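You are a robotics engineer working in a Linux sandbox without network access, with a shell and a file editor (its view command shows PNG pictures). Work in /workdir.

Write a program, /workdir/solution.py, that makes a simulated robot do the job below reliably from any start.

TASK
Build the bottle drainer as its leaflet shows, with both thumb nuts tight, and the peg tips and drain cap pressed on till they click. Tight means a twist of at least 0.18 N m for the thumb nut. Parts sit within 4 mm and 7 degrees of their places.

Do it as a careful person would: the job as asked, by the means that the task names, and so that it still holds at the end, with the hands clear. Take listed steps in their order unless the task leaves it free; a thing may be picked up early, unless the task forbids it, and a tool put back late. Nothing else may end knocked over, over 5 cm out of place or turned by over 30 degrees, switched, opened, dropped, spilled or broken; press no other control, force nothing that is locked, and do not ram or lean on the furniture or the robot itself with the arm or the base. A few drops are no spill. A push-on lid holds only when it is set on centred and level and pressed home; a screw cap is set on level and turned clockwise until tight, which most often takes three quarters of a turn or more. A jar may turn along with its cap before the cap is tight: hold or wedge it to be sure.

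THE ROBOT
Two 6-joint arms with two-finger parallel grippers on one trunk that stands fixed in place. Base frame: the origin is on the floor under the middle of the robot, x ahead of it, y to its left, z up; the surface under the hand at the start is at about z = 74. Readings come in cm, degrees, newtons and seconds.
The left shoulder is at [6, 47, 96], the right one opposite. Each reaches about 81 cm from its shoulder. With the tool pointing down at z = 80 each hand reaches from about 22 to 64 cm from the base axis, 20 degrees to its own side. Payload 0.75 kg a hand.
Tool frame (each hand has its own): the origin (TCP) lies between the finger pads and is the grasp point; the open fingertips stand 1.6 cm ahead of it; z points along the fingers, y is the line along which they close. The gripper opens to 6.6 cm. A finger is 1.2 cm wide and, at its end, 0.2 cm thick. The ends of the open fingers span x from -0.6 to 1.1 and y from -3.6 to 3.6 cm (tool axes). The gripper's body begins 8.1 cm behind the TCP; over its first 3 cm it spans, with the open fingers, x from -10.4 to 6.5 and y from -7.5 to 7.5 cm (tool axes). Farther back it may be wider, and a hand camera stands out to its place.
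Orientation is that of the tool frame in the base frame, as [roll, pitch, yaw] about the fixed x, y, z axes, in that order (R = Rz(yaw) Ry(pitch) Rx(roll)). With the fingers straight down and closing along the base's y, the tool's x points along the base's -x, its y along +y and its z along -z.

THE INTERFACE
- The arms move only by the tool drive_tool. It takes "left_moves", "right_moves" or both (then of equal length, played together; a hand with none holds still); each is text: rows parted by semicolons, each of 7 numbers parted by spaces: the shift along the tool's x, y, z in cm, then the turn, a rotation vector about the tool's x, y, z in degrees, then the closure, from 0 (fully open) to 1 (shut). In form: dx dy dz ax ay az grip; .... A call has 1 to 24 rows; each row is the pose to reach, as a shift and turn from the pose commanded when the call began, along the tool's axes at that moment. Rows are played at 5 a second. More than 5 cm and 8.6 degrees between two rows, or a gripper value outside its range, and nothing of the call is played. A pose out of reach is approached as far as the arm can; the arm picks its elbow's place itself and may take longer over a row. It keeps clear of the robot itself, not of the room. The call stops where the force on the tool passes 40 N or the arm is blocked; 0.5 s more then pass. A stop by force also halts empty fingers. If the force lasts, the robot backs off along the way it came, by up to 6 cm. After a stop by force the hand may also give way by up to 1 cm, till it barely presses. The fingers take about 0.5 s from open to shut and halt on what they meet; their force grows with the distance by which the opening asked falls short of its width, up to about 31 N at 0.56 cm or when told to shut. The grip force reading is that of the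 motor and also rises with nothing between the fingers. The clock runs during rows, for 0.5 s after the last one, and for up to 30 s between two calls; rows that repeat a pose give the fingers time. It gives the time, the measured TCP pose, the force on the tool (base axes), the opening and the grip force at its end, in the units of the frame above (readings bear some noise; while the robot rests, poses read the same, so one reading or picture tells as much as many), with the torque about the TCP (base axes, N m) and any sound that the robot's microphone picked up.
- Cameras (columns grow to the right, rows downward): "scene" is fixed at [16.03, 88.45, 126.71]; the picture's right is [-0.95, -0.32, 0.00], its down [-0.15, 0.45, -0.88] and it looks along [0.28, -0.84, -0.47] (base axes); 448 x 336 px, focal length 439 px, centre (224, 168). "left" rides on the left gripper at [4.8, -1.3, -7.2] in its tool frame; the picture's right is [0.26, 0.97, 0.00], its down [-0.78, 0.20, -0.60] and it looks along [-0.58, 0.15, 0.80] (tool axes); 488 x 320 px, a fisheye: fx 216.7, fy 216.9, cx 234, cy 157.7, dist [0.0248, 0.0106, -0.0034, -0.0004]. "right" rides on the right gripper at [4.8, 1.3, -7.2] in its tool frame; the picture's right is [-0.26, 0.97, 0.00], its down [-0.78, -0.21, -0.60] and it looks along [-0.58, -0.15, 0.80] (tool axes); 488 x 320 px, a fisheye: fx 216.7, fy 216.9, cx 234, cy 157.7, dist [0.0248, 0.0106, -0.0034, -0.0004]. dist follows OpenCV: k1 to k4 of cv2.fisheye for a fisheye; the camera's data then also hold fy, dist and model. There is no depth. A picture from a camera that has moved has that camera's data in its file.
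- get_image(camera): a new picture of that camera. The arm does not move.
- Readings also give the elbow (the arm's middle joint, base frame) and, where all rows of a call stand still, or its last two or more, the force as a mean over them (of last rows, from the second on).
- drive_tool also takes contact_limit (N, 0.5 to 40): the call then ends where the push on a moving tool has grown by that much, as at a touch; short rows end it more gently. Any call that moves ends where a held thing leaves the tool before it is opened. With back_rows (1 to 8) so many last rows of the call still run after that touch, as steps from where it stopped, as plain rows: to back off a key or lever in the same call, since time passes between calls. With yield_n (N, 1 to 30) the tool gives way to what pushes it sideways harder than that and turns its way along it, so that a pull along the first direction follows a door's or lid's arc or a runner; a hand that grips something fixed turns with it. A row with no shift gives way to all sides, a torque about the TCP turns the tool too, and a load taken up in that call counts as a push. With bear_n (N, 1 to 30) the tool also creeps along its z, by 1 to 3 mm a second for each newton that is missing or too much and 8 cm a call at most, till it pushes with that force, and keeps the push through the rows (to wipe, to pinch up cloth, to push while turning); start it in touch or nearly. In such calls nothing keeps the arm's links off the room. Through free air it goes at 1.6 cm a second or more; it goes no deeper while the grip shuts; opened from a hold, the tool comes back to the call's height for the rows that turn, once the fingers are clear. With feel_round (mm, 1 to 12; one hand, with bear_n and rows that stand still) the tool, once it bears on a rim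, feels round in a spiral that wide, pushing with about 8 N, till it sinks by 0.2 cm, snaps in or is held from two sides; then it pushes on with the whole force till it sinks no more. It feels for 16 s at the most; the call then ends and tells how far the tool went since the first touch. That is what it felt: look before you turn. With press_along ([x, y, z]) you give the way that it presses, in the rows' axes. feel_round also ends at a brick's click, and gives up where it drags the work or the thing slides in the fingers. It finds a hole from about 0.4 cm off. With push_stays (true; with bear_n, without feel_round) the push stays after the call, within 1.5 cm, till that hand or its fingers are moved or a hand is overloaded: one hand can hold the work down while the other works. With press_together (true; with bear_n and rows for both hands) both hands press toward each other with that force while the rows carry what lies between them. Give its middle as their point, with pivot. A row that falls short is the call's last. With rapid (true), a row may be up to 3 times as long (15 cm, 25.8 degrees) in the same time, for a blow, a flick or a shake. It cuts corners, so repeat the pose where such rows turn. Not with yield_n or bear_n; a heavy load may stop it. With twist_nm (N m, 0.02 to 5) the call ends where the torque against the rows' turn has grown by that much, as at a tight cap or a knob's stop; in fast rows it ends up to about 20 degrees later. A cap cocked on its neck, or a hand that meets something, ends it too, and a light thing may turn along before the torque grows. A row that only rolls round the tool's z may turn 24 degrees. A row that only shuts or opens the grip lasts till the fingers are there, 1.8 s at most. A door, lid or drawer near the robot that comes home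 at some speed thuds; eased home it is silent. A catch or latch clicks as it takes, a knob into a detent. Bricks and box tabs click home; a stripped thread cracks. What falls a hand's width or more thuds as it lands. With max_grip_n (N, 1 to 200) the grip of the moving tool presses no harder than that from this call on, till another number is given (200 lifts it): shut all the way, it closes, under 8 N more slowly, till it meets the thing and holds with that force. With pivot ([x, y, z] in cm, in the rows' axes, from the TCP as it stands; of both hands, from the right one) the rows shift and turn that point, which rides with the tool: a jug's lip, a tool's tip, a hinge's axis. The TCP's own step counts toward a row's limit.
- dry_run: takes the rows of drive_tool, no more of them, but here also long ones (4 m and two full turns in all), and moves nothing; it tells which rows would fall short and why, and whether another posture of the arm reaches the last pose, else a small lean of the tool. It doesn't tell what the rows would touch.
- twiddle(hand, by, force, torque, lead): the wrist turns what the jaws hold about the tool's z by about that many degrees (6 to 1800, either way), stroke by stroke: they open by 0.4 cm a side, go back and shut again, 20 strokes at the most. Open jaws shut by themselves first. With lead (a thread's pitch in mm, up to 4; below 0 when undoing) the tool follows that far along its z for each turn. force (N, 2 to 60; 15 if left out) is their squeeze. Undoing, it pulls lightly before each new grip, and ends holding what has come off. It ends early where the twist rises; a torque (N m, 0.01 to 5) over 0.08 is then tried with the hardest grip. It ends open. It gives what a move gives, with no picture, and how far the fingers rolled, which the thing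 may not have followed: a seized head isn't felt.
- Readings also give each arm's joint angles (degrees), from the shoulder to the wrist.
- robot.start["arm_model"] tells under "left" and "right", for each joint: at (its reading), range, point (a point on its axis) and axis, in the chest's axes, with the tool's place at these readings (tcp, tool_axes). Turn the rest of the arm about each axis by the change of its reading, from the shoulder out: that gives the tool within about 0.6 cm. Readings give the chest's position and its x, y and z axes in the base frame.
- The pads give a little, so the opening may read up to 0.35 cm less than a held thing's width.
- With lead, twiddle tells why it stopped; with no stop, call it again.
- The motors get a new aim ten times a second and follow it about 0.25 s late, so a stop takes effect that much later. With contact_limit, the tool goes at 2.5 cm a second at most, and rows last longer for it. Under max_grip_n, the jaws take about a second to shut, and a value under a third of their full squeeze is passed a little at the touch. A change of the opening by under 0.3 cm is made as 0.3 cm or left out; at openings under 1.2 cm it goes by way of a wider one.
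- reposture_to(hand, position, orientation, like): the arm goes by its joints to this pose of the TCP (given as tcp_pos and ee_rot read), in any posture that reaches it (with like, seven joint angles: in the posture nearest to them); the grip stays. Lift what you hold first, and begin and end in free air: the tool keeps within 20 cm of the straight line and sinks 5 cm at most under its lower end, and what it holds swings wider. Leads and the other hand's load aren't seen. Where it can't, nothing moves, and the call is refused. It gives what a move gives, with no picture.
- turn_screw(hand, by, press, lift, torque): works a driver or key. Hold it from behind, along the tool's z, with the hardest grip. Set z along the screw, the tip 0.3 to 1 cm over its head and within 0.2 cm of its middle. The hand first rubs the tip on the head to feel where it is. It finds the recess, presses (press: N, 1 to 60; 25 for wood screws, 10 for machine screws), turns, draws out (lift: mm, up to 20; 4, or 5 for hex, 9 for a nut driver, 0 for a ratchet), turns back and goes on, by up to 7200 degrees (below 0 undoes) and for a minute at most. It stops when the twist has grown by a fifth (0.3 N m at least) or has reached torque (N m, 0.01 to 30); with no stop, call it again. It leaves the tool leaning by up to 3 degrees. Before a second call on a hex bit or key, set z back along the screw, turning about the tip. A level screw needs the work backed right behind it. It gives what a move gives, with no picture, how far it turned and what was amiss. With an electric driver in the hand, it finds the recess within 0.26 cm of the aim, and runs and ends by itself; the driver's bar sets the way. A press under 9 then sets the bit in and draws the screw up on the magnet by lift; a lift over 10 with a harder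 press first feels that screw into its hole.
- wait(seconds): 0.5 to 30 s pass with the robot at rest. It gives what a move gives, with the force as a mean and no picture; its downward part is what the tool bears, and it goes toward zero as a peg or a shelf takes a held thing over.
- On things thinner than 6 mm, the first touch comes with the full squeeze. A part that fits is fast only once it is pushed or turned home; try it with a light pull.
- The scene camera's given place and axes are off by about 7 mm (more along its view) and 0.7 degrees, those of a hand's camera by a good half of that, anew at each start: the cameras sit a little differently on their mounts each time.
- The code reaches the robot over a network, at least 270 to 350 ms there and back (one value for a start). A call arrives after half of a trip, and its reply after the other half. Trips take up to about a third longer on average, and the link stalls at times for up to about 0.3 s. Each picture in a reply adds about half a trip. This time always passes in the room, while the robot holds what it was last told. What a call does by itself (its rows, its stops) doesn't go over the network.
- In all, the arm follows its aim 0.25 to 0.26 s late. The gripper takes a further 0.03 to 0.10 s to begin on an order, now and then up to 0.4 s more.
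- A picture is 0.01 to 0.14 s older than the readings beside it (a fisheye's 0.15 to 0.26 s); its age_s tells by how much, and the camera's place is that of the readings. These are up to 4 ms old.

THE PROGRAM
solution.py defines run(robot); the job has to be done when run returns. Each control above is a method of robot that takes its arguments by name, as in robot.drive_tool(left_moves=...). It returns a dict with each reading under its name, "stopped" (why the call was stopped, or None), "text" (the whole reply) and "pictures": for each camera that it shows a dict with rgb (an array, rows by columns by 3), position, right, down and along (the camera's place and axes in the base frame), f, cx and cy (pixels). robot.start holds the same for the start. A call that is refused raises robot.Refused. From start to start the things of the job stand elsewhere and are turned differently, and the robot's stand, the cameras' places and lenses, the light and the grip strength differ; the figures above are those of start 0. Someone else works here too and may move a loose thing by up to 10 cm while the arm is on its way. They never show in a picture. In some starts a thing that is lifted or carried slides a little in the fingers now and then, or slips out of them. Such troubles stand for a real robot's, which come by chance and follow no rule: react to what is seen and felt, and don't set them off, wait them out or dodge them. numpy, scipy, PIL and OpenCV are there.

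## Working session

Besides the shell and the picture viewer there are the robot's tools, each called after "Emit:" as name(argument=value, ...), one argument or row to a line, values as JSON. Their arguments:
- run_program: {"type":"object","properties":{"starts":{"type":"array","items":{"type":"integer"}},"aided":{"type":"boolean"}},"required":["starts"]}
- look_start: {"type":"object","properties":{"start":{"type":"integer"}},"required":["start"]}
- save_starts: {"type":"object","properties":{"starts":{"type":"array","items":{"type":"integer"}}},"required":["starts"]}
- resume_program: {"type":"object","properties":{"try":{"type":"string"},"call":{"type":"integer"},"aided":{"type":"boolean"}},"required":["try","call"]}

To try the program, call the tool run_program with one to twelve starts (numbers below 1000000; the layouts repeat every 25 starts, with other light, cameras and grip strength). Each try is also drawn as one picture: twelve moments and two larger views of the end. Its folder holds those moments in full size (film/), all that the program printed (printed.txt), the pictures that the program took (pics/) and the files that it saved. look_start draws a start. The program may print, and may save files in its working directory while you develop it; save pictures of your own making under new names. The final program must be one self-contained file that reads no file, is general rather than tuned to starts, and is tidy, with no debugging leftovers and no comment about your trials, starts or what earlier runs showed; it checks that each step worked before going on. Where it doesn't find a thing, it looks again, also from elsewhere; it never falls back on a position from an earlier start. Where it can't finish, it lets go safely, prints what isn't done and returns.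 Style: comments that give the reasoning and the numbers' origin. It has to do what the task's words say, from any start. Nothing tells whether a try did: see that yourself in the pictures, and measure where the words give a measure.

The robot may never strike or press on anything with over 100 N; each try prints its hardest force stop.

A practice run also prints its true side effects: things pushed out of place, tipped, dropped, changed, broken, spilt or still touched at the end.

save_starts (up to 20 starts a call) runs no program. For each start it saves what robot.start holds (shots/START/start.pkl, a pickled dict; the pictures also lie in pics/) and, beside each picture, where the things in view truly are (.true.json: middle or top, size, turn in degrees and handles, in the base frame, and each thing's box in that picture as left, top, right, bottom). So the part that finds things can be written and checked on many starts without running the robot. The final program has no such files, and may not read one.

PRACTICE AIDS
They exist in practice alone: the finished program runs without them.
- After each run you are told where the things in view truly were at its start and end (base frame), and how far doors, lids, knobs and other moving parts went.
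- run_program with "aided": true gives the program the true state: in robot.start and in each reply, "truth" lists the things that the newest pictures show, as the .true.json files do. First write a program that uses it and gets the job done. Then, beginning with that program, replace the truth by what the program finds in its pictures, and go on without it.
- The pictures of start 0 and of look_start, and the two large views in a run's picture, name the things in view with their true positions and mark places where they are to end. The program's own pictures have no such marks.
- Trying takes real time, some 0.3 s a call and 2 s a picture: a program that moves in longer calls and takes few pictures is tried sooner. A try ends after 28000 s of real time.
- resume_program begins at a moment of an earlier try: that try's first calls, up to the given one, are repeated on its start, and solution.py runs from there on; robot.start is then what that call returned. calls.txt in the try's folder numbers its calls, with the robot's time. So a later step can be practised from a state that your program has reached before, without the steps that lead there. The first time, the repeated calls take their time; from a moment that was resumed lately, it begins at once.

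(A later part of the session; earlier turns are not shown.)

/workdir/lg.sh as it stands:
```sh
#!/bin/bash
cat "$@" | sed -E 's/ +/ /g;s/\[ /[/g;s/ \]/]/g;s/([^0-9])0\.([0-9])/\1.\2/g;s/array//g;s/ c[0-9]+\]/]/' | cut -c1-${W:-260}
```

```bash
cd /workdir && cat src/h_rig.py src/i_plan.py
```

```text
# ---------------------------------------------------------------- moving and looking

LEVERS = np.array([1.1, 1.1, 0.7, 0.4, 0.45, 0.25])  # about the cm that a degree of each joint moves the hand
GAZE = unit(np.array([-0.27, 0, 1]))  # from the camera to the free part of its picture, just past the fingertips
FINE = 3, 3, 2, 1.5, 1, 0.8  # spreads for a fit of the base from a good guess
BASE_FOUND = 0.5  # true fits of the base meet 0.5 to 0.9 of its edges, false ones under 0.45


def span(a, b):
    return norm((a - b) * LEVERS)


class Rig:
    """Both arms in the scene: free ways for them, and pictures that keep them calibrated."""

    def __init__(self, robot):
        self.robot = robot
        self.arms = [Arm(robot, 'left'), Arm(robot, 'right')]
        self.scene = Scene()
        self.sightings, self.stands = [], []

    def other(self, arm):
        return self.arms[arm is self.arms[0]]

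    def obstacles(self, arm=None, but=()):
        """All that an arm could meet; without an arm, all but the arms."""
        pieces = self.scene.room() + self.scene.pieces(but)
        if arm:
            other = self.other(arm)
            pieces += other.pieces()
            if other.held and other.held not in but:
                pieces += other.held.kind.solid.at(other.part())
        return Solid(pieces)

    @staticmethod
    def clearance(arm, path, solid, width, kind=None, grasp=None):
        centres, radii = arm.balls(path, width, kind, grasp)
        return solid.distance(centres, 4.0, radii).min(1)

    def find_way(self, arm, goal, margin):
        """Joint angles that lead to the goal, directly or up, across and down, closer together near things."""
        solid, ends = self.obstacles(arm), np.array([arm.goal, goal])
        bulk = max(arm.width, OPENING * (1 - arm.closure)), arm.held and arm.held.kind, arm.grasp
        at_ends = self.clearance(arm, ends, solid, *bulk)

        def leg(a, b):
            path = np.linspace(a, b, int(span(a, b) / 1.2) + 2)
            gap = self.clearance(arm, path, solid, *bulk)
            needed = np.minimum((at_ends - 0.15 + 0.08 * margin * span(path[:, None], ends)).min(1), margin)
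            return np.c_[path, gap] if (gap >= needed).all() and (arm.slack(path) >= min(arm.slack(ends).min(), 0) - 1).all() else None

        def exits(q):
            yield leg(q, q)
            for rise in (4, 9, 15, 23):
                straight = np.clip(arm.solve(shift(rise * EZ) @ arm.tool(q)), JOINT_LOW, JOINT_HIGH)
                swung = q - (0, np.degrees(rise / norm(arm.tool(q)[:3, 3] - arm.shoulder)), 0, 0, 0, 0)
                yield from (way for way in (leg(q, straight), leg(q, swung)) if way is not None)

        way = leg(*ends)
        if way is None:
            pairs = sorted(product(exits(ends[0]), exits(ends[1])),
                           key=lambda pair: 1.2 * sum(map(len, pair)) + span(pair[0][-1, :6], pair[1][-1, :6]))
            way = next((np.r_[up, across, down[::-1]] for up, down in pairs
                        if (across := leg(up[-1, :6], down[-1, :6])) is not None), None)
        if way is None:
            return None
        # The arm cuts corners by a part of a row's length, so rows are no longer than the room to spare.
        rows = np.r_[0, np.cumsum(span(way[1:, :6], way[:-1, :6]) / np.clip(1.3 * way[1:, 6], 1, 5) + 1e-6)]
        at = np.linspace(0, rows[-1], int(rows[-1]) + 2)[1:]
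        return np.stack([np.interp(at, rows, angles) for angles in way[:, :6].T], -1)

    def travel(self, arm, goal, rest=0, alone=False):
        """Bring an arm to joint angles by a free way, if need be after sending the other one home."""
        way, other = self.find_way(arm, goal, 2.0), self.other(arm)
        if way is None and not alone and not other.held and span(other.goal, self.home(other)) > 3:
            for margin in (2.0, 0.5):
                if (aside := self.find_way(other, self.home(other), margin)) is not None:
                    other.follow(aside)
                    way = self.find_way(arm, goal, 2.0)
                    break
        way = self.find_way(arm, goal, 0.5) if way is None else way
        if way is None:
            raise Failed('no free way for the %s arm' % arm.side)
        arm.follow(way, rest)

    @staticmethod
    def home(arm):
        """Before its own shoulder and high up, where an arm is in nobody's way."""
        return arm.solve(shift(33, 50 * arm.sign, 106) @ attitude(0, 0, 0))

    def make_room(self, arm, path, *bulk):
        """Send the other arm home unless it is well clear of this one along a path."""
        other = self.other(arm)
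        if self.clearance(arm, np.array(path), Solid(other.pieces()), *bulk).min() < 3:
            self.travel(other, self.home(other))

    def snap(self, arm, lost=False):
        """Take a picture. If the base shows in it, it corrects the calibration and the camera's own pose."""
        picture = Picture(arm)
        picture.free = free_pixels(picture)
        picture.other_arm = self.other(arm).pieces()
        held = [piece for each in self.arms if each.held for piece in each.held.kind.solid.at(each.part())]
        hidden = partial(Solid(self.scene.pieces([self.scene.base]) + held + picture.other_arm).hides, margin=0.15)
        if lost:
            T, share, information = spot_base(picture)
        else:
            guess = inv(picture.camera) @ self.scene.base.pose
            T, share, information = fit_base(picture, guess, FINE, hidden)
            if 0 <= share < BASE_FOUND and (sought := seek_base(picture, guess, hidden))[1] > max(share + 0.1, BASE_FOUND):
                T, share, information = sought
        picture.share = share  # DEV
        if share > (BASE_FOUND + 0.05 if lost else 0.3):
            if not self.stands:
                found = picture.camera @ T
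                self.stands.append(np.r_[found[:2, 3], heading(found[:3, 0])])
            picture.sighting = T, sighting_weights(information)
            self.sightings.append((arm, picture.q, len(self.stands) - 1, *picture.sighting))
            picture.left = calibrate(self.arms, self.sightings, self.stands)[-1]
            self.scene.move_base(flat(*self.stands[-1]))
        self.settle([picture])
        return picture

    def settle(self, pictures):
        """Bring the cameras' poses up to date with the calibration, and each in line with its own view of the base."""
        for picture in pictures:
            picture.camera = picture.arm.tool(picture.q) @ picture.arm.eye()
            if picture.sighting:
                seen, weights = picture.sighting
                miss = six(inv(picture.camera) @ self.scene.base.pose @ inv(seen))
                if norm(weights @ miss) < 15:
                    picture.camera = picture.camera @ pose(MODEL_NOISE ** 2 * (weights.T @ weights @ miss))

    def base_touched(self):
        """The base lies loose, so after each touch its stand is measured anew."""
        self.stands.append(self.stands[-1].copy())

    def look_down(self, arm, x, y, roll, tilt=0, swing=0, height=98):
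        """Look at a spot of the table from above all things, leaning as far as the reach asks for."""
        spot = np.array([x, y, TABLE])
        R = attitude(np.arange(tilt, 85, 3), heading(spot - arm.shoulder) + swing, roll)
        gaze, eye = apply(R, GAZE), apply(R, arm.eye()[:3, 3])
        T = shift(spot - eye - gaze * (height + eye[:, 2:] - TABLE) / np.maximum(-gaze[:, 2:], 0.2)) @ R
        q = arm.solve(T)
        good = (arm.slack(q) > 2) & (T[:, 0, 3] > 22) & (self.clearance(arm, q, self.obstacles(), OPENING) > 2)
        if good.any():
            self.make_room(arm, q[good][:1], OPENING)
            self.travel(arm, q[good][0], rest=2)
        return good.any()

    def survey(self):
        """Find the base, calibrate both arms on it from many postures, and find the parts in the same pictures."""
        pictures = []
        for arm in self.arms:
            arm.reposture(self.home(arm))
        for arm in self.arms:
            s = arm.sign
            for x, y, roll, height in ((56, 0, 0, 106), (52, 6, -70, 102), (52, 6, 70, 102)):
                self.look_down(arm, x, s * y, s * roll, height=height)
                pictures.append(self.snap(arm, lost=True))
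            if not any(sighting[0] is arm for sighting in self.sightings):
                raise Failed('the base was not found')
            x0, y0, _ = self.stands[0]
            for x, y, roll, tilt, swing in (
                    (-4, 10, 140, 0, 0), (-24, 12, 100, 0, 0), (-22, 36, 60, 0, 0), (0, 34, 90, 0, 0),
                    (12, 30, 10, 0, 0), (12, 8, 20, 0, 0), (-5, 8, 0, 30, 35), (-12, 4, 0, 0, 0),
                    (-26, 14, 0, 0, 0), (-20, 36, 0, 10, 0), (-4, 30, -20, 20, 0), (6, 32, -80, 0, 0),
                    (-5, 8, -30, 30, -35), (-14, 20, -90, 0, 0), (-4, 10, -140, 0, 0), (10, 6, -120, 0, 0)):
                if self.look_down(arm, x0 + x, y0 + s * y, s * roll, tilt, s * swing):
                    pictures.append(self.snap(arm))
            self.travel(arm, self.home(arm))
        self.settle(pictures)
        self.scene.survey(pictures)
        self.pictures = pictures  # DEV

    def observe(self, arm, points, earlier=(), busy=(), but=()):
        """A close picture of some points, from as far round from the earlier pictures' sides as can be.

        The hand keeps clear of the pieces in busy as well: where the other arm is going to be.
        """
        middle = points.mean(0)
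        tilt, swing, roll, distance = grid(np.arange(0, 76, 15), np.arange(-100, 101, 20), np.arange(-135, 136, 45),
                                           (20, 25, 32, 42))
        R = attitude(tilt, heading(middle - arm.shoulder) + swing, roll)
        eyes = middle - distance[:, None] * apply(R, GAZE)
        q = arm.solve(shift(eyes - apply(R, arm.eye()[:3, 3])) @ R)
        q, eyes, distance = (each[(arm.slack(q) > 2) & (eyes[:, 2] > TABLE + 14)] for each in (q, eyes, distance))
        solid, sight = self.obstacles(arm), unit(eyes - middle)
        # A view tells the place across its line of sight: add up what all views tell, and judge the weakest way.
        told = sum((np.eye(3) - np.outer(unit(v), unit(v))) * (20 / norm(v)) ** 2
                   for v in (picture.camera[:3, 3] - middle for picture in earlier))
        shown = 1 - np.mean([self.obstacles(arm, but).hides(eyes, point) for point in points], 0)
        told = told + (np.eye(3) - sight[:, :, None] * sight[:, None]) * ((20 * shown / distance) ** 2)[:, None, None]
        cost = np.log(np.trace(inv(told + 0.05 * np.eye(3)), axis1=1, axis2=2)) - shown + 0.003 * span(q, arm.goal)
        q = q[np.argsort(cost)]
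        free = ((self.clearance(arm, q, solid, OPENING) > 3)
                & (self.clearance(arm, q, Solid(self.other(arm).pieces() + list(busy)), OPENING) > 3))
        if not free.any():
            raise Failed('no place to look from')
        arm.jaws(OPENING, rows=0)
        self.travel(arm, q[free][0], rest=2, alone=True)
        return self.snap(arm)
# ---------------------------------------------------------------- grasps
# A grasp is the tool's pose in the part's frame. The shoulders stand so far apart that the hands reach most
# of the table only leaning, so each kind has grasps with many leans; a negative one has the camera on top.
LEANS = np.arange(-60, 83, 7.5)


def pinch(at, floor, lean):
    """Fingers that close along the y axis of a frame on its z axis, and reach down to the height floor."""
    c, s = np.cos(np.radians(lean)), abs(np.sin(np.radians(lean)))
    beyond = np.clip(0.9 * c / (s + 1e-9), 0.9, 1.7)  # how far the fingertips, 1.8 cm wide, reach past the axis
    return at @ shift(0, 0, floor + beyond * c + 0.9 * s) @ attitude(lean, 0, 0) @ shift(0, 0, beyond - 1.7)


class Handling:
    """How a kind is held and fitted.

    spots: (frame, floor, width, extra cost) of its pinches; places: its poses on the base; entry: how far above
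    its place it first meets its seat; push: the force that takes it home (N).
    """

    def __init__(self, spots, places=(), entry=0.0, push=0.0):
        self.places, self.entry, self.push = list(places), entry, push
        self.grasps = np.concatenate([pinch(at, floor, LEANS) for at, floor, _, _ in spots])
        self.widths = np.repeat([width for _, _, width, _ in spots], len(LEANS))
        self.costs = np.concatenate([cost + (LEANS / 55) ** 2 + 0.25 * (LEANS < 0) for *_, cost in spots])


HERE, ACROSS = np.eye(4), turn('z', 90)
HANDLING = {
    BASE: Handling([(shift(*xy, 0) @ turn('z', yaw), 1.3, 2.15, 0) for xy in PEG_SOCKETS[0][::2]
                    for yaw in range(0, 360, 20)]),
    CAP: Handling([(HERE, 0.4, 2.4, 0), (HERE, 0.8, 2.4, 0.4)], [shift(*SPOUT[0][0], 1.4)], 1.25, 14),
    POST: Handling([(HERE, floor, 1.2, 0) for floor in (12.5, 10, 7.5)]
                   + [(turn('z', yaw), 15.2, 0.6, 0.5) for yaw in range(0, 90, 15)],
                   [shift(*xy, FLOOR) for xy in POST_SOCKETS[0]], 3.4, 8),
    BAR: Handling([(shift(x, 0, 0), 0.2, 1.4, (x / 6) ** 2) for x in range(-6, 7, 2)],
                  [shift(0, POST_SOCKETS[0][0][1], FLOOR + 15)], 2.0, 4),
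    NUT: Handling([(HERE, 0.35, 2.8, 0)], [shift(*xy, FLOOR + 16) for xy in POST_SOCKETS[0]], 1.0, 5),
    BOX: Handling([(ACROSS @ shift(x, 0, 0), 4.6, 5.2, abs(x) / 6) for x in (-2.2, 0, 2.2)],
                  [shift(*SEAT[0][0], FLOOR)], 1.3, 8),
    DIVIDER: Handling([(ACROSS @ shift(x, 0, 0), floor, 0.4, abs(x) / 6) for x in (-1.8, 0, 1.8) for floor in (6.4, 3.5)],
                      [shift(*SEAT[0][0], FLOOR + 0.35)], 6.85, 6),
    HOOP: Handling([(shift(0, 0, 8.5) @ turn('x', swing), -0.6, 1.2, (swing / 45) ** 2) for swing in range(-45, 46, 15)],
                   [shift(x, -2.495, FLOOR) @ ACROSS for x, _ in HOOP_SOCKETS[0][::2]], 1.7, 6),
    PEG: Handling([(HERE, 10, 1.2, 0.3), (HERE, 8.6, 1.2, 0), (HERE, 5.5, 1.2, 0.1)],
                  [shift(*xy, FLOOR) for xy in PEG_SOCKETS[0]], 2.5, 8),
    TIP: Handling([(HERE, 0.4, 1.9, 0)], [shift(*xy, FLOOR + 11.5) for xy in PEG_SOCKETS[0]], 1.4, 14),
}
WIDE, AJAR = 1.8, 0.9  # how much wider than a part the fingers open to take it, and to let it go
Leg = namedtuple('Leg', 'arm grasp width start end')  # one arm carries a part from a pose to another


def way_back(tool, in_air=False):
    """Where a hand stands off before it takes a part: back along its fingers, and up unless the part is handed over."""
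    return shift(5 * unit(EZ * (not in_air) - tool[..., :3, 2])) @ tool


class Planner(Rig):
    """Chooses arms, grasps and meeting places by their cost: little lean, room to spare, joints off their limits."""

    def holds(self, arm, kind, T, solid, taking, rise=3.0):
        """Costs of all grasps (columns) on a part at T, for each turn that leaves it looking the same (rows)."""
        handling = HANDLING[kind]
        poses = T @ turn('z', np.arange(0, 360, kind.period or 15))
        tools = poses[:, None] @ handling.grasps
        q = arm.solve(np.array([tools, shift(rise * EZ) @ tools] + [way_back(tools)] * taking))
        slack = arm.slack(q).min(0)
        cost, good = np.full(slack.shape, np.inf), slack > (0.5 if taking else 2)
        for width in set(handling.widths[good.any(0)]):
            these = good & (handling.widths == width)
            gap = self.clearance(arm, q[:, these].reshape(-1, 6), solid, width + (WIDE if taking else AJAR))
            gap = gap.reshape(len(q), -1).min(0)
            cost[these] = np.where(gap > 0.15, 0.4 / (abs(gap) + 0.4) + 4 / (slack[these] + 3), np.inf)
        return cost + handling.costs, poses

    def best_holds(self, arm, kind, T, solid, taking, rise=3.0):
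        """For each grasp its least cost over the part's turns, and the part's pose that goes with it."""
        cost, poses = self.holds(arm, kind, T, solid, taking, rise)
        return cost.min(0), poses[cost.argmin(0)]

    def free_spots(self, thing, near, count, keep_out=()):
        """Poses on the mat, nearest to a point first, with room for a small part and the fingers round it."""
        x, y = grid(np.arange(-17, 17), np.arange(-34, 35))
        spots = apply(self.scene.mat, np.c_[x, y, 0 * x])
        solid = Solid(self.scene.pieces([thing]) + list(keep_out))
        room = 2.5 + thing.kind.solid.halves[0, :2].max()
        spots = spots[(solid.distance(spots + 0.3 * EZ, 9.0) > room) & (solid.distance(spots + 7 * EZ, 9.0) > room + 2)]
        chosen = []
        for spot in spots[np.argsort(norm(spots[:, :2] - near[:2]))]:
            if len(chosen) < count and all(norm(spot - other[:3, 3]) > 4 for other in chosen):
                chosen.append(shift(spot) @ turn('z', heading(thing.pose[:3, 0])))
        return chosen

    def route(self, thing, goal, rise):
        """The cheapest way to bring a thing to a goal: (cost, legs).

        Two legs meet on the table if the part is small, else in the air.
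        """
        kind, solid = thing.kind, self.obstacles(but=[thing])
        handling = HANDLING[kind]
        takes = {arm: self.best_holds(arm, kind, thing.pose, solid, True) for arm in self.arms}
        puts = {arm: self.best_holds(arm, kind, goal, solid, False, rise) for arm in self.arms}

        def leg(arm, take, put):
            k = np.argmin(take[0] + put[0])
            return take[0][k] + put[0][k], [Leg(arm, handling.grasps[k], handling.widths[k], take[1][k], put[1][k])]

        best = min((leg(arm, takes[arm], puts[arm]) for arm in self.arms), key=lambda route: route[0])
        if best[0] > 3.5 and kind.height < 3 and kind.period == 0:
            for spot in self.free_spots(thing, np.array([34, goal[1, 3] / 3]), 5):
                first = min((leg(arm, takes[arm], self.best_holds(arm, kind, spot, solid, False))
                             for arm in self.arms), key=lambda route: route[0])
                second = min((leg(arm, self.best_holds(arm, kind, spot, solid, True), puts[arm])
                              for arm in self.arms), key=lambda route: route[0])
                best = min(best, (0.8 + 0.2 * first[0] + second[0], first[1] + second[1]), key=lambda route: route[0])
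        elif best[0] > 4 and kind is not BASE:
            for giver in self.arms:
                best = min(best, self.hand_over_route(kind, giver, takes[giver], puts[self.other(giver)], solid),
                           key=lambda route: route[0])
        return best if best[0] < np.inf else (np.inf, [])

    def hand_over_route(self, kind, giver, take, put, solid):
        """The best two grasps that leave room for each other, and a pose in the air where both arms reach them."""
        handling, taker = HANDLING[kind], self.other(giver)
        turns, width = turn('z', np.arange(0, 360, kind.period or 90)), handling.widths[0]
        first, second, way = grid(np.flatnonzero(take[0] < np.inf), np.flatnonzero(put[0] < np.inf), np.arange(len(turns)))
        best = np.inf, []
        if not len(first):
            return best
        given, taken = handling.grasps[first], turns[way] @ handling.grasps[second]
        balls = hand(taker.sign, width + WIDE)[1]
        gap = hand(giver.sign, width)[0].distance(
            apply(inv(given) @ taken, balls[:, :3]), 4.0, balls[:, 3] + ramp(-balls[:, 2], 0, 8) * 1.5).min(1)
        cost = np.where(gap > 0.7, 2.5 + 0.4 * take[0][first] + 1.5 * put[0][second] + 0.5 / (abs(gap) + 0.1), np.inf)
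        x, y, height, yaw = grid((34, 40), (-8, 0, 8), (6, 12, 18), np.arange(0, 360, 15))
        meetings = flat(x, y, yaw, height)
        for k in [k for k in np.argsort(cost)[:25] if cost[k] < np.inf]:
            if cost[k] + 0.3 > best[0]:
                break
            q = [arm.solve(np.array([tool, way_back(tool, True)]))
                 for arm, tool in ((giver, meetings @ given[k]), (taker, meetings @ taken[k]))]
            slack = Arm.slack(np.concatenate(q)).min(0)
            good = np.flatnonzero(slack > 3)
            if len(good):
                room = np.minimum(self.clearance(giver, q[0][0, good], solid, width + WIDE, kind, inv(given[k])),
                                  self.clearance(taker, q[1][0, good], solid, width + WIDE))
                total = np.where(room > 3, cost[k] + 4 / slack[good] + height[good] / 60, np.inf)
                if total.min() < best[0]:
                    T, i, j = meetings[good[total.argmin()]], first[k], second[k]
                    best = total.min(), [
                        Leg(giver, given[k], handling.widths[i], take[1][i], T),
                        Leg(taker, handling.grasps[j], handling.widths[j], T @ turns[way[k]], put[1][j])]
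        return best

    def base_goal(self):
        """Where to slide the base so that the hands reach it better, what lies in that way, and the way's space."""
        scene, best = self.scene, (np.inf,)
        start = scene.base.pose
        others = [thing for thing in scene.things if thing is not scene.base and thing.holder is None and thing.place is None]
        for pull, side in zip(*grid(np.arange(0, 25), np.arange(-4, 5))):
            goal = shift(-pull, side, 0) @ start
            if abs(side) > pull / 3 or goal[0, 3] - RIM[2][1] < scene.mat[0, 3] - MAT.solid.halves[0, 0] + 2:
                continue
            space = Solid(block(*RIM[2], 0, 3, shift(-pull * f, side * f, 0) @ start) for f in (0.3, 0.65, 1))
            still = Solid([block(*RIM[2], 0, 3, start)])
            met = []
            for thing in others:
                balls = apply(thing.pose, thing.kind.balls[:, :3]), 4.0, thing.kind.balls[:, 3]
                if space.distance(*balls).min() < min(1.6, still.distance(*balls).min() - 0.1):
                    met.append(thing)
            if all(thing.kind in (CAP, NUT, TIP, BOX) for thing in met):
                cost = max(norm(goal[:2, 3] - arm.shoulder[:2]) for arm in self.arms)
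                best = min(best, (max(cost - 55, 0) ** 2 / 15 + len(met) + 0.05 * pull + 1.5 * (pull > 0), goal, met, space.pieces),
                           key=lambda choice: choice[0])
        return best[1:]
```

```bash
cd /workdir && cat src/j_hands.py dev/e5.py dev/dbg.py
```

```text
# ---------------------------------------------------------------- handling parts

class Lost(Failed):
    """A part is not where it was thought to be."""


IN_HAND = 0.3, 0.06, 0.3, 0.8, 4, 1.2  # how far a part may be off in the fingers, along and about the tool's axes


class Hands(Planner):
    """Takes, carries and lets go of parts."""

    def take(self, thing, leg, giver=None):
        """Look at a part from close by, then grip it where it is seen."""
        arm, kind = leg.arm, thing.kind
        tool = leg.start @ leg.grasp
        q = arm.solve(np.array([way_back(tool, giver), tool]))
        if not giver:
            self.make_room(arm, q, leg.width + WIDE)
        arm.jaws(leg.width + WIDE, rows=0)
        self.travel(arm, q[0], rest=2)
        picture = self.snap(arm)
        T = self.scene.base.pose
        if kind is not BASE:
            sizes = (0.3, 0.3, 0.03, 0, 0, 3) if thing.holder is None else (0.15, 0.15, 0.03, 1.5, 1, 1)
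            T, share, _ = fit_thing(kind, leg.start, [picture], IN_HAND if giver else sizes, giver and giver.tool(),
                                    Solid(self.scene.pieces([thing])))
            trace('take', kind, [picture], T, 'share', share, 'off', six(inv(leg.start) @ T))  # DEV
            if share < sure(kind):
                raise Lost('the %s is not where it was' % kind.name)
        tool = T @ leg.grasp
        arm.slide(shift(0.5 * (way_back(tool, giver) - tool)[:3, 3]) @ tool, 0.7)
        arm.creep(tool, 0.5)
        arm.jaws(0, rows=2)
        if abs(arm.width - leg.width + 0.1) > 0.3:
            raise Failed('the %s was not gripped' % kind.name)
        arm.grasp = shift((inv(arm.tool()) @ tool)[:3, 3] * (1, 0, 1)) @ inv(leg.grasp)  # the fingers centre it
        say('gripped', arm.width, six(inv(arm.tool()) @ tool))  # DEV

    def lift(self, thing, leg):
        arm = leg.arm
        arm.held, thing.pose, thing.holder = thing, None, None
        arm.slide(shift(3 * leg.start[:3, 2]) @ arm.tool(arm.goal), 0.5)

    def let_go(self, arm, in_air=False):
        """Open the fingers a little and draw the hand back."""
        arm.jaws(arm.width + 0.1 + AJAR, rows=2)
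        arm.held = None
        T = arm.tool(arm.goal)
        arm.slide(way_back(T, True) if in_air else shift(3 * EZ) @ T, 0.8)

    def hand_over(self, thing, first, second):
        giver = first.arm
        self.travel(giver, giver.solve(first.end @ first.grasp))
        self.take(thing, second, giver)
        second.arm.held = thing
        self.let_go(giver, in_air=True)

    def set_down(self, thing, leg):
        arm, tool = leg.arm, leg.end @ leg.grasp
        self.make_room(arm, [arm.solve(tool)], leg.width + AJAR)
        self.travel(arm, arm.solve(shift(1.5 * EZ) @ tool))
        arm.slide(shift(-0.05 * EZ) @ tool, 0.4, rest=1)
        self.let_go(arm)
        thing.pose = leg.end

    def fetch(self, thing, legs):
        """Follow a route until the part is in the hand of its last leg."""
        if not legs:
            raise Failed('no hand can take the %s there' % thing.kind.name)
        self.take(thing, legs[0])
        self.lift(thing, legs[0])
        if len(legs) == 2 and legs[0].end[2, 3] > TABLE + 1:
            self.hand_over(thing, *legs)
        elif len(legs) == 2:
            self.set_down(thing, legs[0])
            self.fetch(thing, legs[1:])
        return legs[-1]

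    def slide_base(self):
        """Draw the base nearer by one of its sockets, after moving small parts out of its way."""
        goal, in_the_way, space = self.base_goal()
        base = self.scene.base
        if norm(goal[:3, 3] - base.pose[:3, 3]) < 1:
            return
        for thing in in_the_way:
            routes = [self.route(thing, spot, 2) for spot in self.free_spots(thing, thing.pose[:3, 3], 3, space)]
            self.set_down(thing, self.fetch(thing, min(routes, key=lambda route: route[0], default=(0, []))[1]))
        leg, = self.route(base, goal, 3)[1]
        self.take(base, leg)
        self.make_room(leg.arm, leg.arm.line(goal @ leg.grasp, 2), leg.width)
        leg.arm.slide(goal @ leg.grasp, 0.4)
        self.base_touched()
        moved = leg.arm.tool() @ leg.arm.grasp
        self.stands[-1] = np.r_[moved[:2, 3], heading(moved[:3, 0])]
        self.scene.move_base(flat(*self.stands[-1]))
        leg.arm.follow([leg.arm.q])
        self.let_go(leg.arm)
        for roll in (60, -60):
            self.look_down(leg.arm, *moved[:2, 3], roll)
            self.snap(leg.arm)
        say('slid', goal[:2, 3], moved[:2, 3], heading(moved[:3, 0]), self.stands[-2:])  # DEV

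    def sight_in(self, arm, goal, entry):
        """Measure where the part in the hand truly is against the base, with both hands' cameras."""
        kind, other = arm.held.kind, self.other(arm)
        busy = arm.pieces(arm.solve(goal @ inv(arm.grasp)))
        pictures = [self.snap(arm)]
        feet = {BAR: ((-12, 0, 0), (12, 0, 0)), HOOP: ((-3.75, 0, 0), (3.75, 0, 0))}.get(kind, ((0, 0, 0),))
        points = np.concatenate([apply(shift(-depth * EZ) @ arm.part(), feet) for depth in (0.4, 0.8)])
        for _ in range(2):
            pictures.append(self.observe(other, points, pictures, busy, but=[arm.held]))
            self.settle(pictures)
            T, share, doubt = fit_thing(kind, arm.part(), pictures, IN_HAND, arm.tool(), Solid(self.scene.pieces()), 0.3)
            lever = (apply(arm.tool() @ NUDGES @ inv(arm.tool()) @ T, feet) - apply(T, feet))[..., :2] / 1e-3
            unsure = np.sqrt(np.einsum('ifk,ij,jfk->f', lever, doubt, lever).max())
            trace('sight', kind, pictures, T, 'share', share, 'unsure %.3f' % unsure, 'off', six(inv(arm.tool()) @ T @ inv(arm.grasp)), 'foot', T[:3, 3] - arm.part()[:3, 3])  # DEV
            if share > sure(kind) and unsure < 0.1:
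                break
        arm.grasp = inv(arm.tool()) @ T
import traceback
def d(legs): return '+'.join('%s%.0f'%(a.side[0].upper(),between((T@G)[:3,2],-EZ))+('s' if w==.6 else '') for a,G,w,_,T in legs)
def insert(J,thing,leg,mode):
    arm,kind=leg.arm,thing.kind; h=HANDLING[kind]; sc=J.scene; place=inv(sc.base.pose)@leg.end
    def tool(z): return shift(z*EZ)@sc.base.pose@place@inv(arm.grasp)
    J.make_room(arm,arm.solve(np.array([tool(0),tool(h.entry+1)])),leg.width+AJAR,kind,arm.grasp)
    J.travel(arm,arm.solve(tool(h.entry+2))); arm.slide(tool(h.entry+1),.4,rest=2)
    J.sight_in(arm,leg.end,h.entry)
    def Z(): return apply(inv(sc.base.pose@place),arm.part()[:3,3])[2]
    def log(tag): say('   ',tag,six(inv(sc.base.pose@place)@arm.part())[:3],'F',arm.force.round())
    foot=arm.grasp[:3,3]; arm.creep(tool(h.entry+.5),.2,foot); arm.creep(tool(h.entry+.15),.15,foot); log('over')
    arm.creep(tool(.5 if kind is NUT else 0),.2,foot); log('in')
    arm.follow([arm.solve(tool(Z()-.1))+arm.strain(arm.part()[:3,3],-h.push*EZ)],rest=2); log('push')
    if kind is NUT:
        z=Z(); total=0; G=inv(arm.grasp); solid=J.obstacles(arm,[thing]); arm.held=None; J.travel(J.other(arm),J.home(J.other(arm))); solid=J.obstacles(arm,[thing])
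        def at(z,a): return arm.solve(shift(z*EZ)@sc.base.pose@place@turn('z',a)@G)
        A=np.arange(-330,331,6.); q=at(.3,A); ok=(arm.slack(q)>1)&(J.clearance(arm,q,solid,3.9)>.05); bad=A[~ok]
        lo,hi=bad[bad<0].max(initial=-330)+6,bad[bad>0].min(initial=330)-6; say('range',lo,hi); a=0; stops=0
        for k in range(22):
            A=np.arange(a,lo-1,-6.); q0=arm.tool(); got=0
            for part in np.array_split(A,len(A)//24+1):
                ok=arm.send(arm.lead(at(z-.15,part)),twist_nm=mode); got+=(-heading((arm.tool()@inv(q0))[:3,0])+30)%360-30; q0=arm.tool()
                if not ok: break
            total+=got; say('stroke',k,'%.0f %.0f'%(got,total),six(inv(sc.base.pose@place)@arm.part())[:3],arm.force,arm.reply[arm.side+'_wrist_torque'],arm.width)
            z=max(Z(),0); arm.jaws(3.8,2); p=J.snap(arm); say('   true',true_rel('nut',arm.tool()[:3,3],sc.base.pose)); trace('nut',NUT,[p],arm.part())
            stops+=not ok
            if stops>=3: break
            arm.follow(at(z+.2,np.arange(a-got,hi+1,8.))); arm.slide(arm.tool(at(z,hi)),.2); a=hi; arm.jaws(0,2)
    arm.follow([arm.solve(tool(Z()+.05))] if kind is not NUT else [arm.goal],rest=1)
    if mode=='pull':
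        arm.slide(tool(.6),.15,rest=1); log('pulled'); J.snap(arm); say(true_rel(kind.name,arm.part()[:3,3],sc.base.pose)); arm.slide(tool(-.2),.15,rest=1); log('back')
    J.let_go(arm); thing.place=place; J.base_touched(); sc.move_base(sc.base.pose)
    arm.follow([arm.goal],rest=1); pics=[J.snap(arm),J.snap(J.other(arm))]; J.settle(pics)
    T,share,_=fit_thing(kind,thing.pose,pics,(.1,.1,.5,2,2,1),cover=Solid(sc.pieces([thing])),slip=.3)
    trace('done',kind,pics,T,'share',share,six(inv(thing.pose)@T),'true',true_rel(kind.name,thing.middle(),sc.base.pose))
def run(robot):
    robot,start=begin(robot); t0=time.time(); J=resume(Hands,robot,start); sc=J.scene
    try:
        if start in (9,13,0): J.slide_base()
        for kind,mode in {6:[(HOOP,'pull'),(HOOP,0),(PEG,'pull'),(TIP,0),(POST,'pull')],11:[(HOOP,0),(HOOP,0),(HOOP,0),(PEG,0),(TIP,0)],3:[(BOX,0),(DIVIDER,0)]}.get(start,[(POST,0),(POST,0),(BAR,0),(NUT,.25),(NUT,.25)]):
            h=HANDLING[kind]; pl=h.places[len([t for t in sc.of(kind) if t.place is not None])]
            (c,legs),t=min(((J.route(t,sc.base.pose@pl,h.entry+2),t) for t in sc.of(kind) if t.place is None),key=lambda r:r[0][0])
            say('=====',kind.name,d(legs),c); leg=J.fetch(t,legs); insert(J,t,leg,mode)
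    except Exception: say(traceback.format_exc()[-500:])
    print('T %.0f cpu %.0f'%(time.time()-t0,time.process_time()))
# dev-only logging, appended after the sources
import sys, os, time, pickle
np.set_printoptions(precision=2, suppress=True, linewidth=220)
cv2.setNumThreads(1)
class Spy:
    def __init__(s, robot):
        s._r = robot; s.start = robot.start; s.Refused = robot.Refused; s.n = 0; s.t = 0; s.truth = robot.start.get('truth'); s.calls = open('spy.pkl', 'wb')
    def __getattr__(s, name):
        f = getattr(s._r, name)
        def g(**kw):
            s.n += 1
            try: o = f(**kw)
            except s.Refused as e:
                say('REFUSED', name, e); raise
            s.t = o.get('t', s.t); s.truth = o.get('truth') or s.truth
            if name != 'get_image':
                extra = [l for l in o['text'].split('\n') if not l.startswith(('left_', 'right_', 'chest', 't:', 'stops so far')) and 'joints allow' not in l]
                if extra: say('  !', [l.replace('; the commanded pose is now the measured one', ' (reset)') for l in extra])
            pickle.dump((s.n, name, kw, {k: v for k, v in o.items() if k not in ('pictures', 'text')}), s.calls); s.calls.flush()
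            return o
        return g
SPY = None; OUT = None
def say(*a):
    if OUT is None: print(*a)
    else: print('[%d %.0fs c%.0f]' % (SPY.n, SPY.t, time.process_time()), *['%.2f' % x if isinstance(x, float) else x for x in a], file=OUT, flush=True)
def begin(robot):
    global SPY, OUT
    OUT = open('out.txt', 'w'); SPY = Spy(robot); return SPY, int(os.getcwd().split('start')[-1])
Arm.__getstate__ = lambda s: {k: v for k, v in s.__dict__.items() if k != 'robot'}
def wr(f, im): cv2.imwrite(f if '/' in f else '/workdir/v/' + f, np.ascontiguousarray(im[..., ::-1]) if im.ndim == 3 else im)
def tile(ims, c):
    ims = list(ims) + [0 * ims[0]] * (-len(ims) % c); return np.vstack([np.hstack(ims[i:i + c]) for i in range(0, len(ims), c)])
def load_data(run):
    arms, pics, S, st = pickle.load(open(f'/workdir/runs/{run}/data.pkl', 'rb'))
    for p in pics: p.camera = p.arm.tool(p.q) @ p.arm.eye(); p.free = free_pixels(p)
    return arms, pics, S, st
def gam(im, g=.7): return (255 * (im / 255.) ** g).astype(np.uint8)
def crop(p, P, half, size=300, items=(), up=EZ):
    """pinhole close-up of world point P (half = half width in cm), with edges of (solid, T) drawn"""
    e = p.camera[:3, 3]; z = unit(P - e); x = unit(np.cross(z, up)); y = np.cross(z, x); d = norm(P - e)
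    v, u = (np.mgrid[:size, :size] + .5) / size * 2 * half - half
    uv = p.pixels(P + u[..., None] * x + v[..., None] * y).astype(np.float32)
    im = gam(cv2.remap(p.rgb, uv, None, cv2.INTER_CUBIC))
    for solid, T in items:
        E, o = solid.edges(apply(inv(T), e), half / size * 16); W = apply(T, E[:, 0]) - e
        for w, oo in zip(W, o):
            c = (np.array([w @ x, w @ y]) / (w @ z) * d + half) / (2 * half) * size - .5
            if abs(c).max() < 2000: cv2.circle(im, tuple(np.int32(c * 16)), 12, (255, 0, 255) if oo else (0, 255, 255), -1, cv2.LINE_AA, 4)
    return im
def refit_survey(s):
    arms, pics, S, st = load_data(f'007_start{s}'); pics = [p for p in pics if p.tag in ('first', 'survey')]
    S = [(a, q, i, T @ shift(0, 0, .1), w) for a, q, i, T, w in S]; calibrate(arms, S, st)
    for p in pics: p.camera = p.arm.tool(p.q) @ p.arm.eye()
    sc = Scene(); sc.base = Thing(BASE, flat(*st[0])); sc.things.append(sc.base); sc.survey(pics)
    return arms, pics, S, st, sc
def _kind(n): return [k for k in globals().values() if isinstance(k, Kind) and k.name == n][0]
Kind.__reduce__ = lambda s: (_kind, (s.name,))
Rig.__getstate__ = Arm.__getstate__
Picture.__getstate__ = lambda s: {**s.__dict__, 'free': None if s.free is None else s.free.astype(bool)}
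def _ps(s, d):
    s.__dict__.update(d)
    if s.free is not None: s.free = s.free.astype(np.float32)
Picture.__setstate__ = _ps
def keep(o, f): pickle.dump(o, open(f, 'wb'))
def survey_pics(s):
    arms, S, st, sc = pickle.load(open(f'/workdir/v/survey{s}.pkl', 'rb'))
    if s >= 12: return pickle.load(open(f'/workdir/runs/009_start{s}/survey.pkl', 'rb')).pictures, sc
    pics = [p for p in load_data(f'007_start{s}')[1] if p.tag in ('first', 'survey')]
    for p in pics: p.arm = arms[p.arm.side == 'right']; p.camera = p.arm.tool(p.q) @ p.arm.eye()
    return pics, sc
Picture.other_arm = None
TR = [0]
def trace(tag, kind, pictures, T, *a):
    TR[0] += 1; say('#%d' % TR[0], tag, kind.name, 'base', [int(100 * getattr(p, 'share', 0)) for p in pictures], *a)
    if OUT is not None:
        os.makedirs('tr', exist_ok=True); keep((tag, kind, pictures, T), 'tr/%d.pkl' % TR[0])
def show_trace(run, ns, size=240, cols=6, f='a.png', draw=True):
    ims = []
    for n in ns:
        r, n = n if isinstance(n, tuple) else (run, n)
        tag, kind, pics, T = pickle.load(open(f'/workdir/runs/{r}/tr/{n}.pkl', 'rb'))
        for p in pics:
            im = crop(p, apply(T, kind.height * .3 * EZ), 15 if kind is BAR else kind.height * .6 + 2.5, size, [(kind.solid, T)] if draw else [])
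            cv2.putText(im, f'{n} {tag} {p.arm.side[0]}', (3, 14), 0, .45, (255, 255, 0), 1); ims.append(im)
    wr(f, tile(ims, cols))
def resume(cls, robot, s):
    job = cls(robot); old, S, st, job.scene = pickle.load(open(f'/workdir/v/survey{s}.pkl', 'rb')); job.stands = st[:1]
    for a, o in zip(job.arms, old): a.errors = o.errors; a.reposture(job.home(a))
    job.sightings = [(job.arms[x[0].side == 'right'],) + tuple(x[1:]) for x in S]
    return job
def true_rel(name, P, base):
    """truth of the thing of that name nearest to P, against the true base"""
    b = [t for t in SPY.truth or [] if t['name'] == 'drainer base']; c = [t for t in SPY.truth or [] if name in t['name']]
    if not b or not c: return None
    t = min(c, key=lambda t: norm(np.array(t['centre']) - P)); return base[:3, :3].T @ (np.array(t['centre']) - b[0]['centre'] + (0, 0, 2.2)), t['yaw'] - b[0]['yaw'], t['tilt'], t['foot_top_z']
def replay(run):
    """per call: side, aims of rows, measured q, reply"""
    f = open(f'/workdir/runs/{run}/spy.pkl', 'rb'); aim = {}; out = []
    def q_of(side, pos, rot):
        T = shift(np.array(pos) - (6, 47 if side == 'left' else -47, 96)); T[:3, :3] = Rotation.from_euler('xyz', rot, degrees=True).as_matrix(); return joints(T)
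    while True:
        try: n, name, kw, o = pickle.load(f)
        except EOFError: return out
        if name == 'reposture_to': aim[kw['hand']] = q_of(kw['hand'], kw['position'], kw['orientation'])
        if name == 'drive_tool':
            side = 'left' if 'left_moves' in kw else 'right'; rows = np.array([r.split() for r in kw[side + '_moves'].split(';')], float)
            aims = np.r_[[aim[side]], joints(links(aim[side])[2] @ pose(rows[:, :6]))]; aim[side] = aims[-1]
            out.append((n, side, aims, q_of(side, o[side + '_tcp_pos'], o[side + '_ee_rot']), o))
```

```bash
cd /workdir && grep -n "thumb nut" runs/011_start9/out.txt | head -3; W=190 ./lg.sh runs/011_start9/out.txt | awk '/===== thumb/{f=1} f' | grep -v "nut thumb" | head -70; echo; W=200 ./lg.sh runs/011_start13/out.txt | tail -14
```

```text
29:[96 203s c6] ===== thumb nut R8+L15 2.29
30:[99 214s c6] #11 take thumb nut base [-100] share 0.56 off [-0.07 -0.    0.    0.   -0.    0.  ]
32:[112 250s c6] #12 take thumb nut base [51] share 0.47 off [-0.46 -0.09 -0.    0.   -0.    0.  ]
[96 203s] ===== thumb nut R8+L15 2.29
[99 214s] #11 take thumb nut base [-100] share .56 off [-.07 -0. 0. 0. -0. 0.]
[102 220s] gripped 2.65 [.08 .05 -.01 .07 .31 -.08]
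[112 250s] #12 take thumb nut base [51] share .47 off [-.46 -.09 -0. 0. -0. 0.]
[115 256s] gripped 2.69 [.09 -.22 .01 .45 .19 -.12]
[121 268s] #13 sight thumb nut base [70, -100] share .45 unsure .063 off [-.16 .02 -.02 -.3 -1.76 .18] foot [.14 -.17 .06]
[123 273s] over [.05 -.04 1.2] F [4. -3. 5.]
[124 274s] in [.11 -.01 .66] F [10. -8. 12.]
[125 276s] push [.13 -.01 .64] F [14. -10. 16.]
[126 280s] range -60.00 108.00
[127 283s] stroke 0 60 60 [-.07 -.05 .69] [-26. 15.1 -3.1] [.1, -.1, .13] 2.65
[129 285s] true None
[134 301s] stroke 1 167 227 [-.01 -.09 1.11] [-24.2 15. -.3] [.01, .0, .14] 2.65
[136 302s] true None
[141 318s] stroke 2 167 394 [-.05 .13 .94] [-24.5 15.1 -.4] [-.02, -.34, .13] 2.58
[143 320s] true None
[148 336s] stroke 3 168 562 [-.05 .11 .75] [-24.6 14.6 -1.9] [-.1, -.39, .13] 2.67
[150 337s] true None
[155 353s] stroke 4 168 729 [-.04 .05 .87] [-25. 14.5 -.4] [.01, -.28, .15] 2.65
[157 354s] true None
[162 370s] stroke 5 168 897 [-.06 .05 1.17] [-25.1 14.5 .1] [.04, -.16, .12] 2.55
[164 372s] true None
[169 388s] stroke 6 168 1065 [-.1 .11 .97] [-24.8 15.3 -7.9] [.0, -.3, .16] 2.65
[171 389s] true None
[176 405s] stroke 7 168 1232 [-.07 .15 .82] [-23.7 14.4 -.8] [-.06, -.41, .15] 2.65
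[178 407s] true None
[183 422s] stroke 8 167 1400 [-.06 .11 .66] [-24.6 14.9 -.2] [.04, -.3, .17] 2.58
[185 424s] true None
[190 440s] stroke 9 168 1567 [-.04 .12 .52] [-24.8 14.8 -1.7] [-.1, -.4, .16] 2.69
[192 442s] true None
[197 457s] stroke 10 167 1735 [.01 .07 .54] [-24.7 14.7 -.2] [-.02, -.2, .12] 2.62
[199 459s] true None
[204 475s] stroke 11 167 1902 [-.02 -.08 .81] [-24.6 14.7 -.1] [.06, -.01, .11] 2.57
[206 476s] true None
[211 492s] stroke 12 167 2069 [-.1 .14 .67] [-24.2 14.5 -1.9] [-.13, -.36, .11] 2.65
[213 494s] true None
[218 510s] ! ['stopped in row 10 (left hand): the torque grew by the amount asked (reset)']
[218 510s] stroke 13 134 2204 [-.01 .22 .52] [18.4 -10.6 9.2] [.42, .38, -.11] 2.58
[220 511s] true None
[225 527s] stroke 14 168 2372 [.03 .02 1.93] [-25.2 14.2 -6.3] [-.06, -.26, .14] .00
[227 529s] true None
[232 545s] stroke 15 168 2539 [.06 .03 3.38] [-23.4 14.3 -6.7] [.02, -.24, .11] .00
[234 546s] true None
[239 562s] stroke 16 168 2707 [.05 -.04 4.78] [-23.2 14.3 -8.1] [-.07, -.27, .13] .00
[241 564s] true None
[246 580s] stroke 17 167 2874 [-.31 -.1 6.03] [-22.2 13.3 -7.7] [-.01, -.2, .12] .00
[248 581s] true None
[253 598s] stroke 18 168 3042 [-.6 -.35 7.14] [-16. 9.2 -4.2] [-.06, -.21, .13] .00
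[255 599s] true None
[260 615s] stroke 19 168 3209 [-1. -.53 8.01] [-24.1 14.7 -9.1] [-.07, -.28, .11] .00
[262 617s] true None
[267 633s] stroke 20 168 3377 [-1.2 -.68 8.52] [7.5 -6.1 5.3] [.18, .21, -.05] .00
[269 634s] true None
[274 650s] stroke 21 168 3545 [-1.42 -.79 9.02] [3.3 -2.4 2.9] [.2, .1, -.02] .00
[276 652s] true None
[285 666s] #36 done thumb nut base [-100, 70] share .14 [.03 0. -.01 .13 .4 0.] true None
[285 666s] ===== thumb nut R15 1.26
[288 675s] #37 take thumb nut base [-100] share .45 off [-.06 .23 .01 0. -0. 0.]
[291 681s] gripped 2.64 [-.04 -.08 -.09 .25 -.2 -.15]
[297 696s] #38 sight thumb nut base [77, 73] share .33 unsure .055 off [-.27 .01 -.19 -.13 -5.99 .06] foot [.2 .39 .27]
[299 701s] over [0. -.1 1.17] F [8. 7. 7.]
[300 703s] in [.17 -.14 .83] F [6. 6. 8.]
[301 704s] push [.11 -.04 .81] F [-11. -7. 4.]
[302 710s] range -108.00 60.00
[303 716s] stroke 0 108 108 [-.06 -.17 .81] [-19.6 -18.6 -5.5] [.28, -.22, .1] 2.64
[305 718s] true None
[310 738s] stroke 1 167 276 [0. .04 .53] [-20.4 -18.2 -5.2] [.27, -.14, .1] 2.65
[312 739s] true None
[317 757s] stroke 2 167 443 [-.03 -.06 .33] [-20.5 -19.5 -.3] [.18, -.02, .15] 2.57
[319 758s] true None

[127 294s] #14 done cross bar base [59, 81] share .67 [-.07 -.05 -.01 -1.05 -.05 .13] true (([.01, 7.4 , 16.5]), 180.0, 0, [90.0, 91.0])
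[127 294s] ===== thumb nut L8 1.13
[131 308s] #15 take thumb nut base [63] share .43 off [.43 .12 0. 0. 0. -0.]
[132 310s] ! ["left hand out of reach, approached as far as the arm can: row 4 (row 4: the arm would meet the robot's body; short by .8 cm and .0 degrees)"]
[132 310s] e
 arm.slide(shift(.5 * (way_back(tool, giver) - tool)[:3, 3]) @ tool, .7)
 ~~~~~~~~~^^^^^^^^^^^^^^^^^^^^^^^^^^^^^^^^^^^^^^^^^^^^^^^^^^^^^^^^^^^^^^^^
 File "/workdir/dev/lib.py", line 282, in slide
 self.follow(self.line(goal, step), rest)
 ~~~~~~~~~~~^^^^^^^^^^^^^^^^^^^^^^^^^^^^^
 File "/workdir/dev/lib.py", line 272, in follow
 raise Failed('the %s arm was stopped: %s' % (self.side, self.reply['stopped'] or 'out of reach'))
lib.Failed: the left arm was stopped: out of reach
```

```bash
cd /workdir && W=170 ./lg.sh runs/011_start11/out.txt | tail -32
```

```text
[26 48s] #4 take saucer hoop base [71] share .77 off [-.03 -.05 .01 .51 .06 -.01]
[29 54s] gripped 1.07 [.01 -.06 -.07 .06 .09 -.02]
[38 78s] #5 sight saucer hoop base [69, 67] share .74 unsure .062 off [-.07 .1 .08 1.06 .25 -.11] foot [.04 -.08 -.07]
[40 82s] over [.01 .02 1.91] F [2. -1. 5.]
[41 85s] in [-.01 -.03 .03] F [4. -3. 5.]
[42 87s] push [-.09 .07 -.31] F [0. 0. 8.]
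[48 92s] #6 done saucer hoop base [65, 62] share .73 [.06 -.03 -.13 .51 -.43 -.43] true (([-10.02, -2.41, 5.5]), 89.0, 1, [75.0, 84.1])
[48 92s] ===== saucer hoop L0 .74
[50 97s] #7 take saucer hoop base [66] share .83 off [-.06 .04 .01 .8 .53 -.26]
[53 103s] gripped 1.07 [.1 .03 -.15 .05 .03 -.06]
[62 126s] #8 sight saucer hoop base [65, 64] share .71 unsure .060 off [.22 .07 .03 .53 -1. -.57] foot [-.05 -.02 -.03]
[64 129s] over [.05 -.02 1.81] F [-17. 10. -1.]
[65 132s] in [.03 .09 .02] F [4. -1. 5.]
[66 134s] push [-.05 .07 -.29] F [7. -5. 14.]
[72 140s] #9 done saucer hoop base [62, 58] share .73 [.03 .06 -.05 .84 .13 -.79] true (([-6.62, -2.48, 5.5]), 89.0, 1, [75.0, 84.1])
[72 140s] ===== bottle peg L38 1.45
[75 151s] #10 take bottle peg base [71] share .38 off [.04 .06 -0. .99 .31 0.]
[78 157s] gripped 1.06 [.08 .05 -.05 .05 .44 -.23]
[84 172s] #11 sight bottle peg base [51, 56] share .36 unsure .061 off [-.09 .02 -.06 -.08 0. .1] foot [.03 .05 .1]
[86 176s] over [.02 -.09 2.66] F [2. -4. 7.]
[87 180s] in [.15 -.1 .32] F [-0. -2. 9.]
[88 182s] push [.16 .01 .3] F [3. -3. 14.]
[94 187s] #12 done bottle peg base [45, 53] share .42 [-.02 .02 -.34 -.06 .15 0.] true (([1.24, .5 , 7.4]), 44.0, 0, [75.0, 87.9])
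[94 187s] ===== peg tip L15 1.14
[96 194s] #13 take peg tip base [34] share .59 off [.02 .03 -0. -0. 0. 0.]
[99 200s] gripped 1.73 [.03 -.15 -.19 .01 -.08 .17]
[106 213s] #14 sight peg tip base [68, 53] share .51 unsure .053 off [.02 .01 -.01 -.17 -2.6 .1] foot [.07 -.03 .01]
[108 217s] over [0. .05 1.65] F [-9. 8. 1.]
[109 220s] in [.33 .02 .73] F [5. -3. 9.]
[110 222s] ! ['heard: snap']
[110 222s] push [-.32 -.03 -.08] F [-3. 1. 15.]
[116 228s] #15 done peg tip base [66, 56] share .59 [.04 .06 -.04 -1.06 -.25 0.] true (([11. , -17.75, 1.1]), 239.0, 0, [74.0, 76.2])
```

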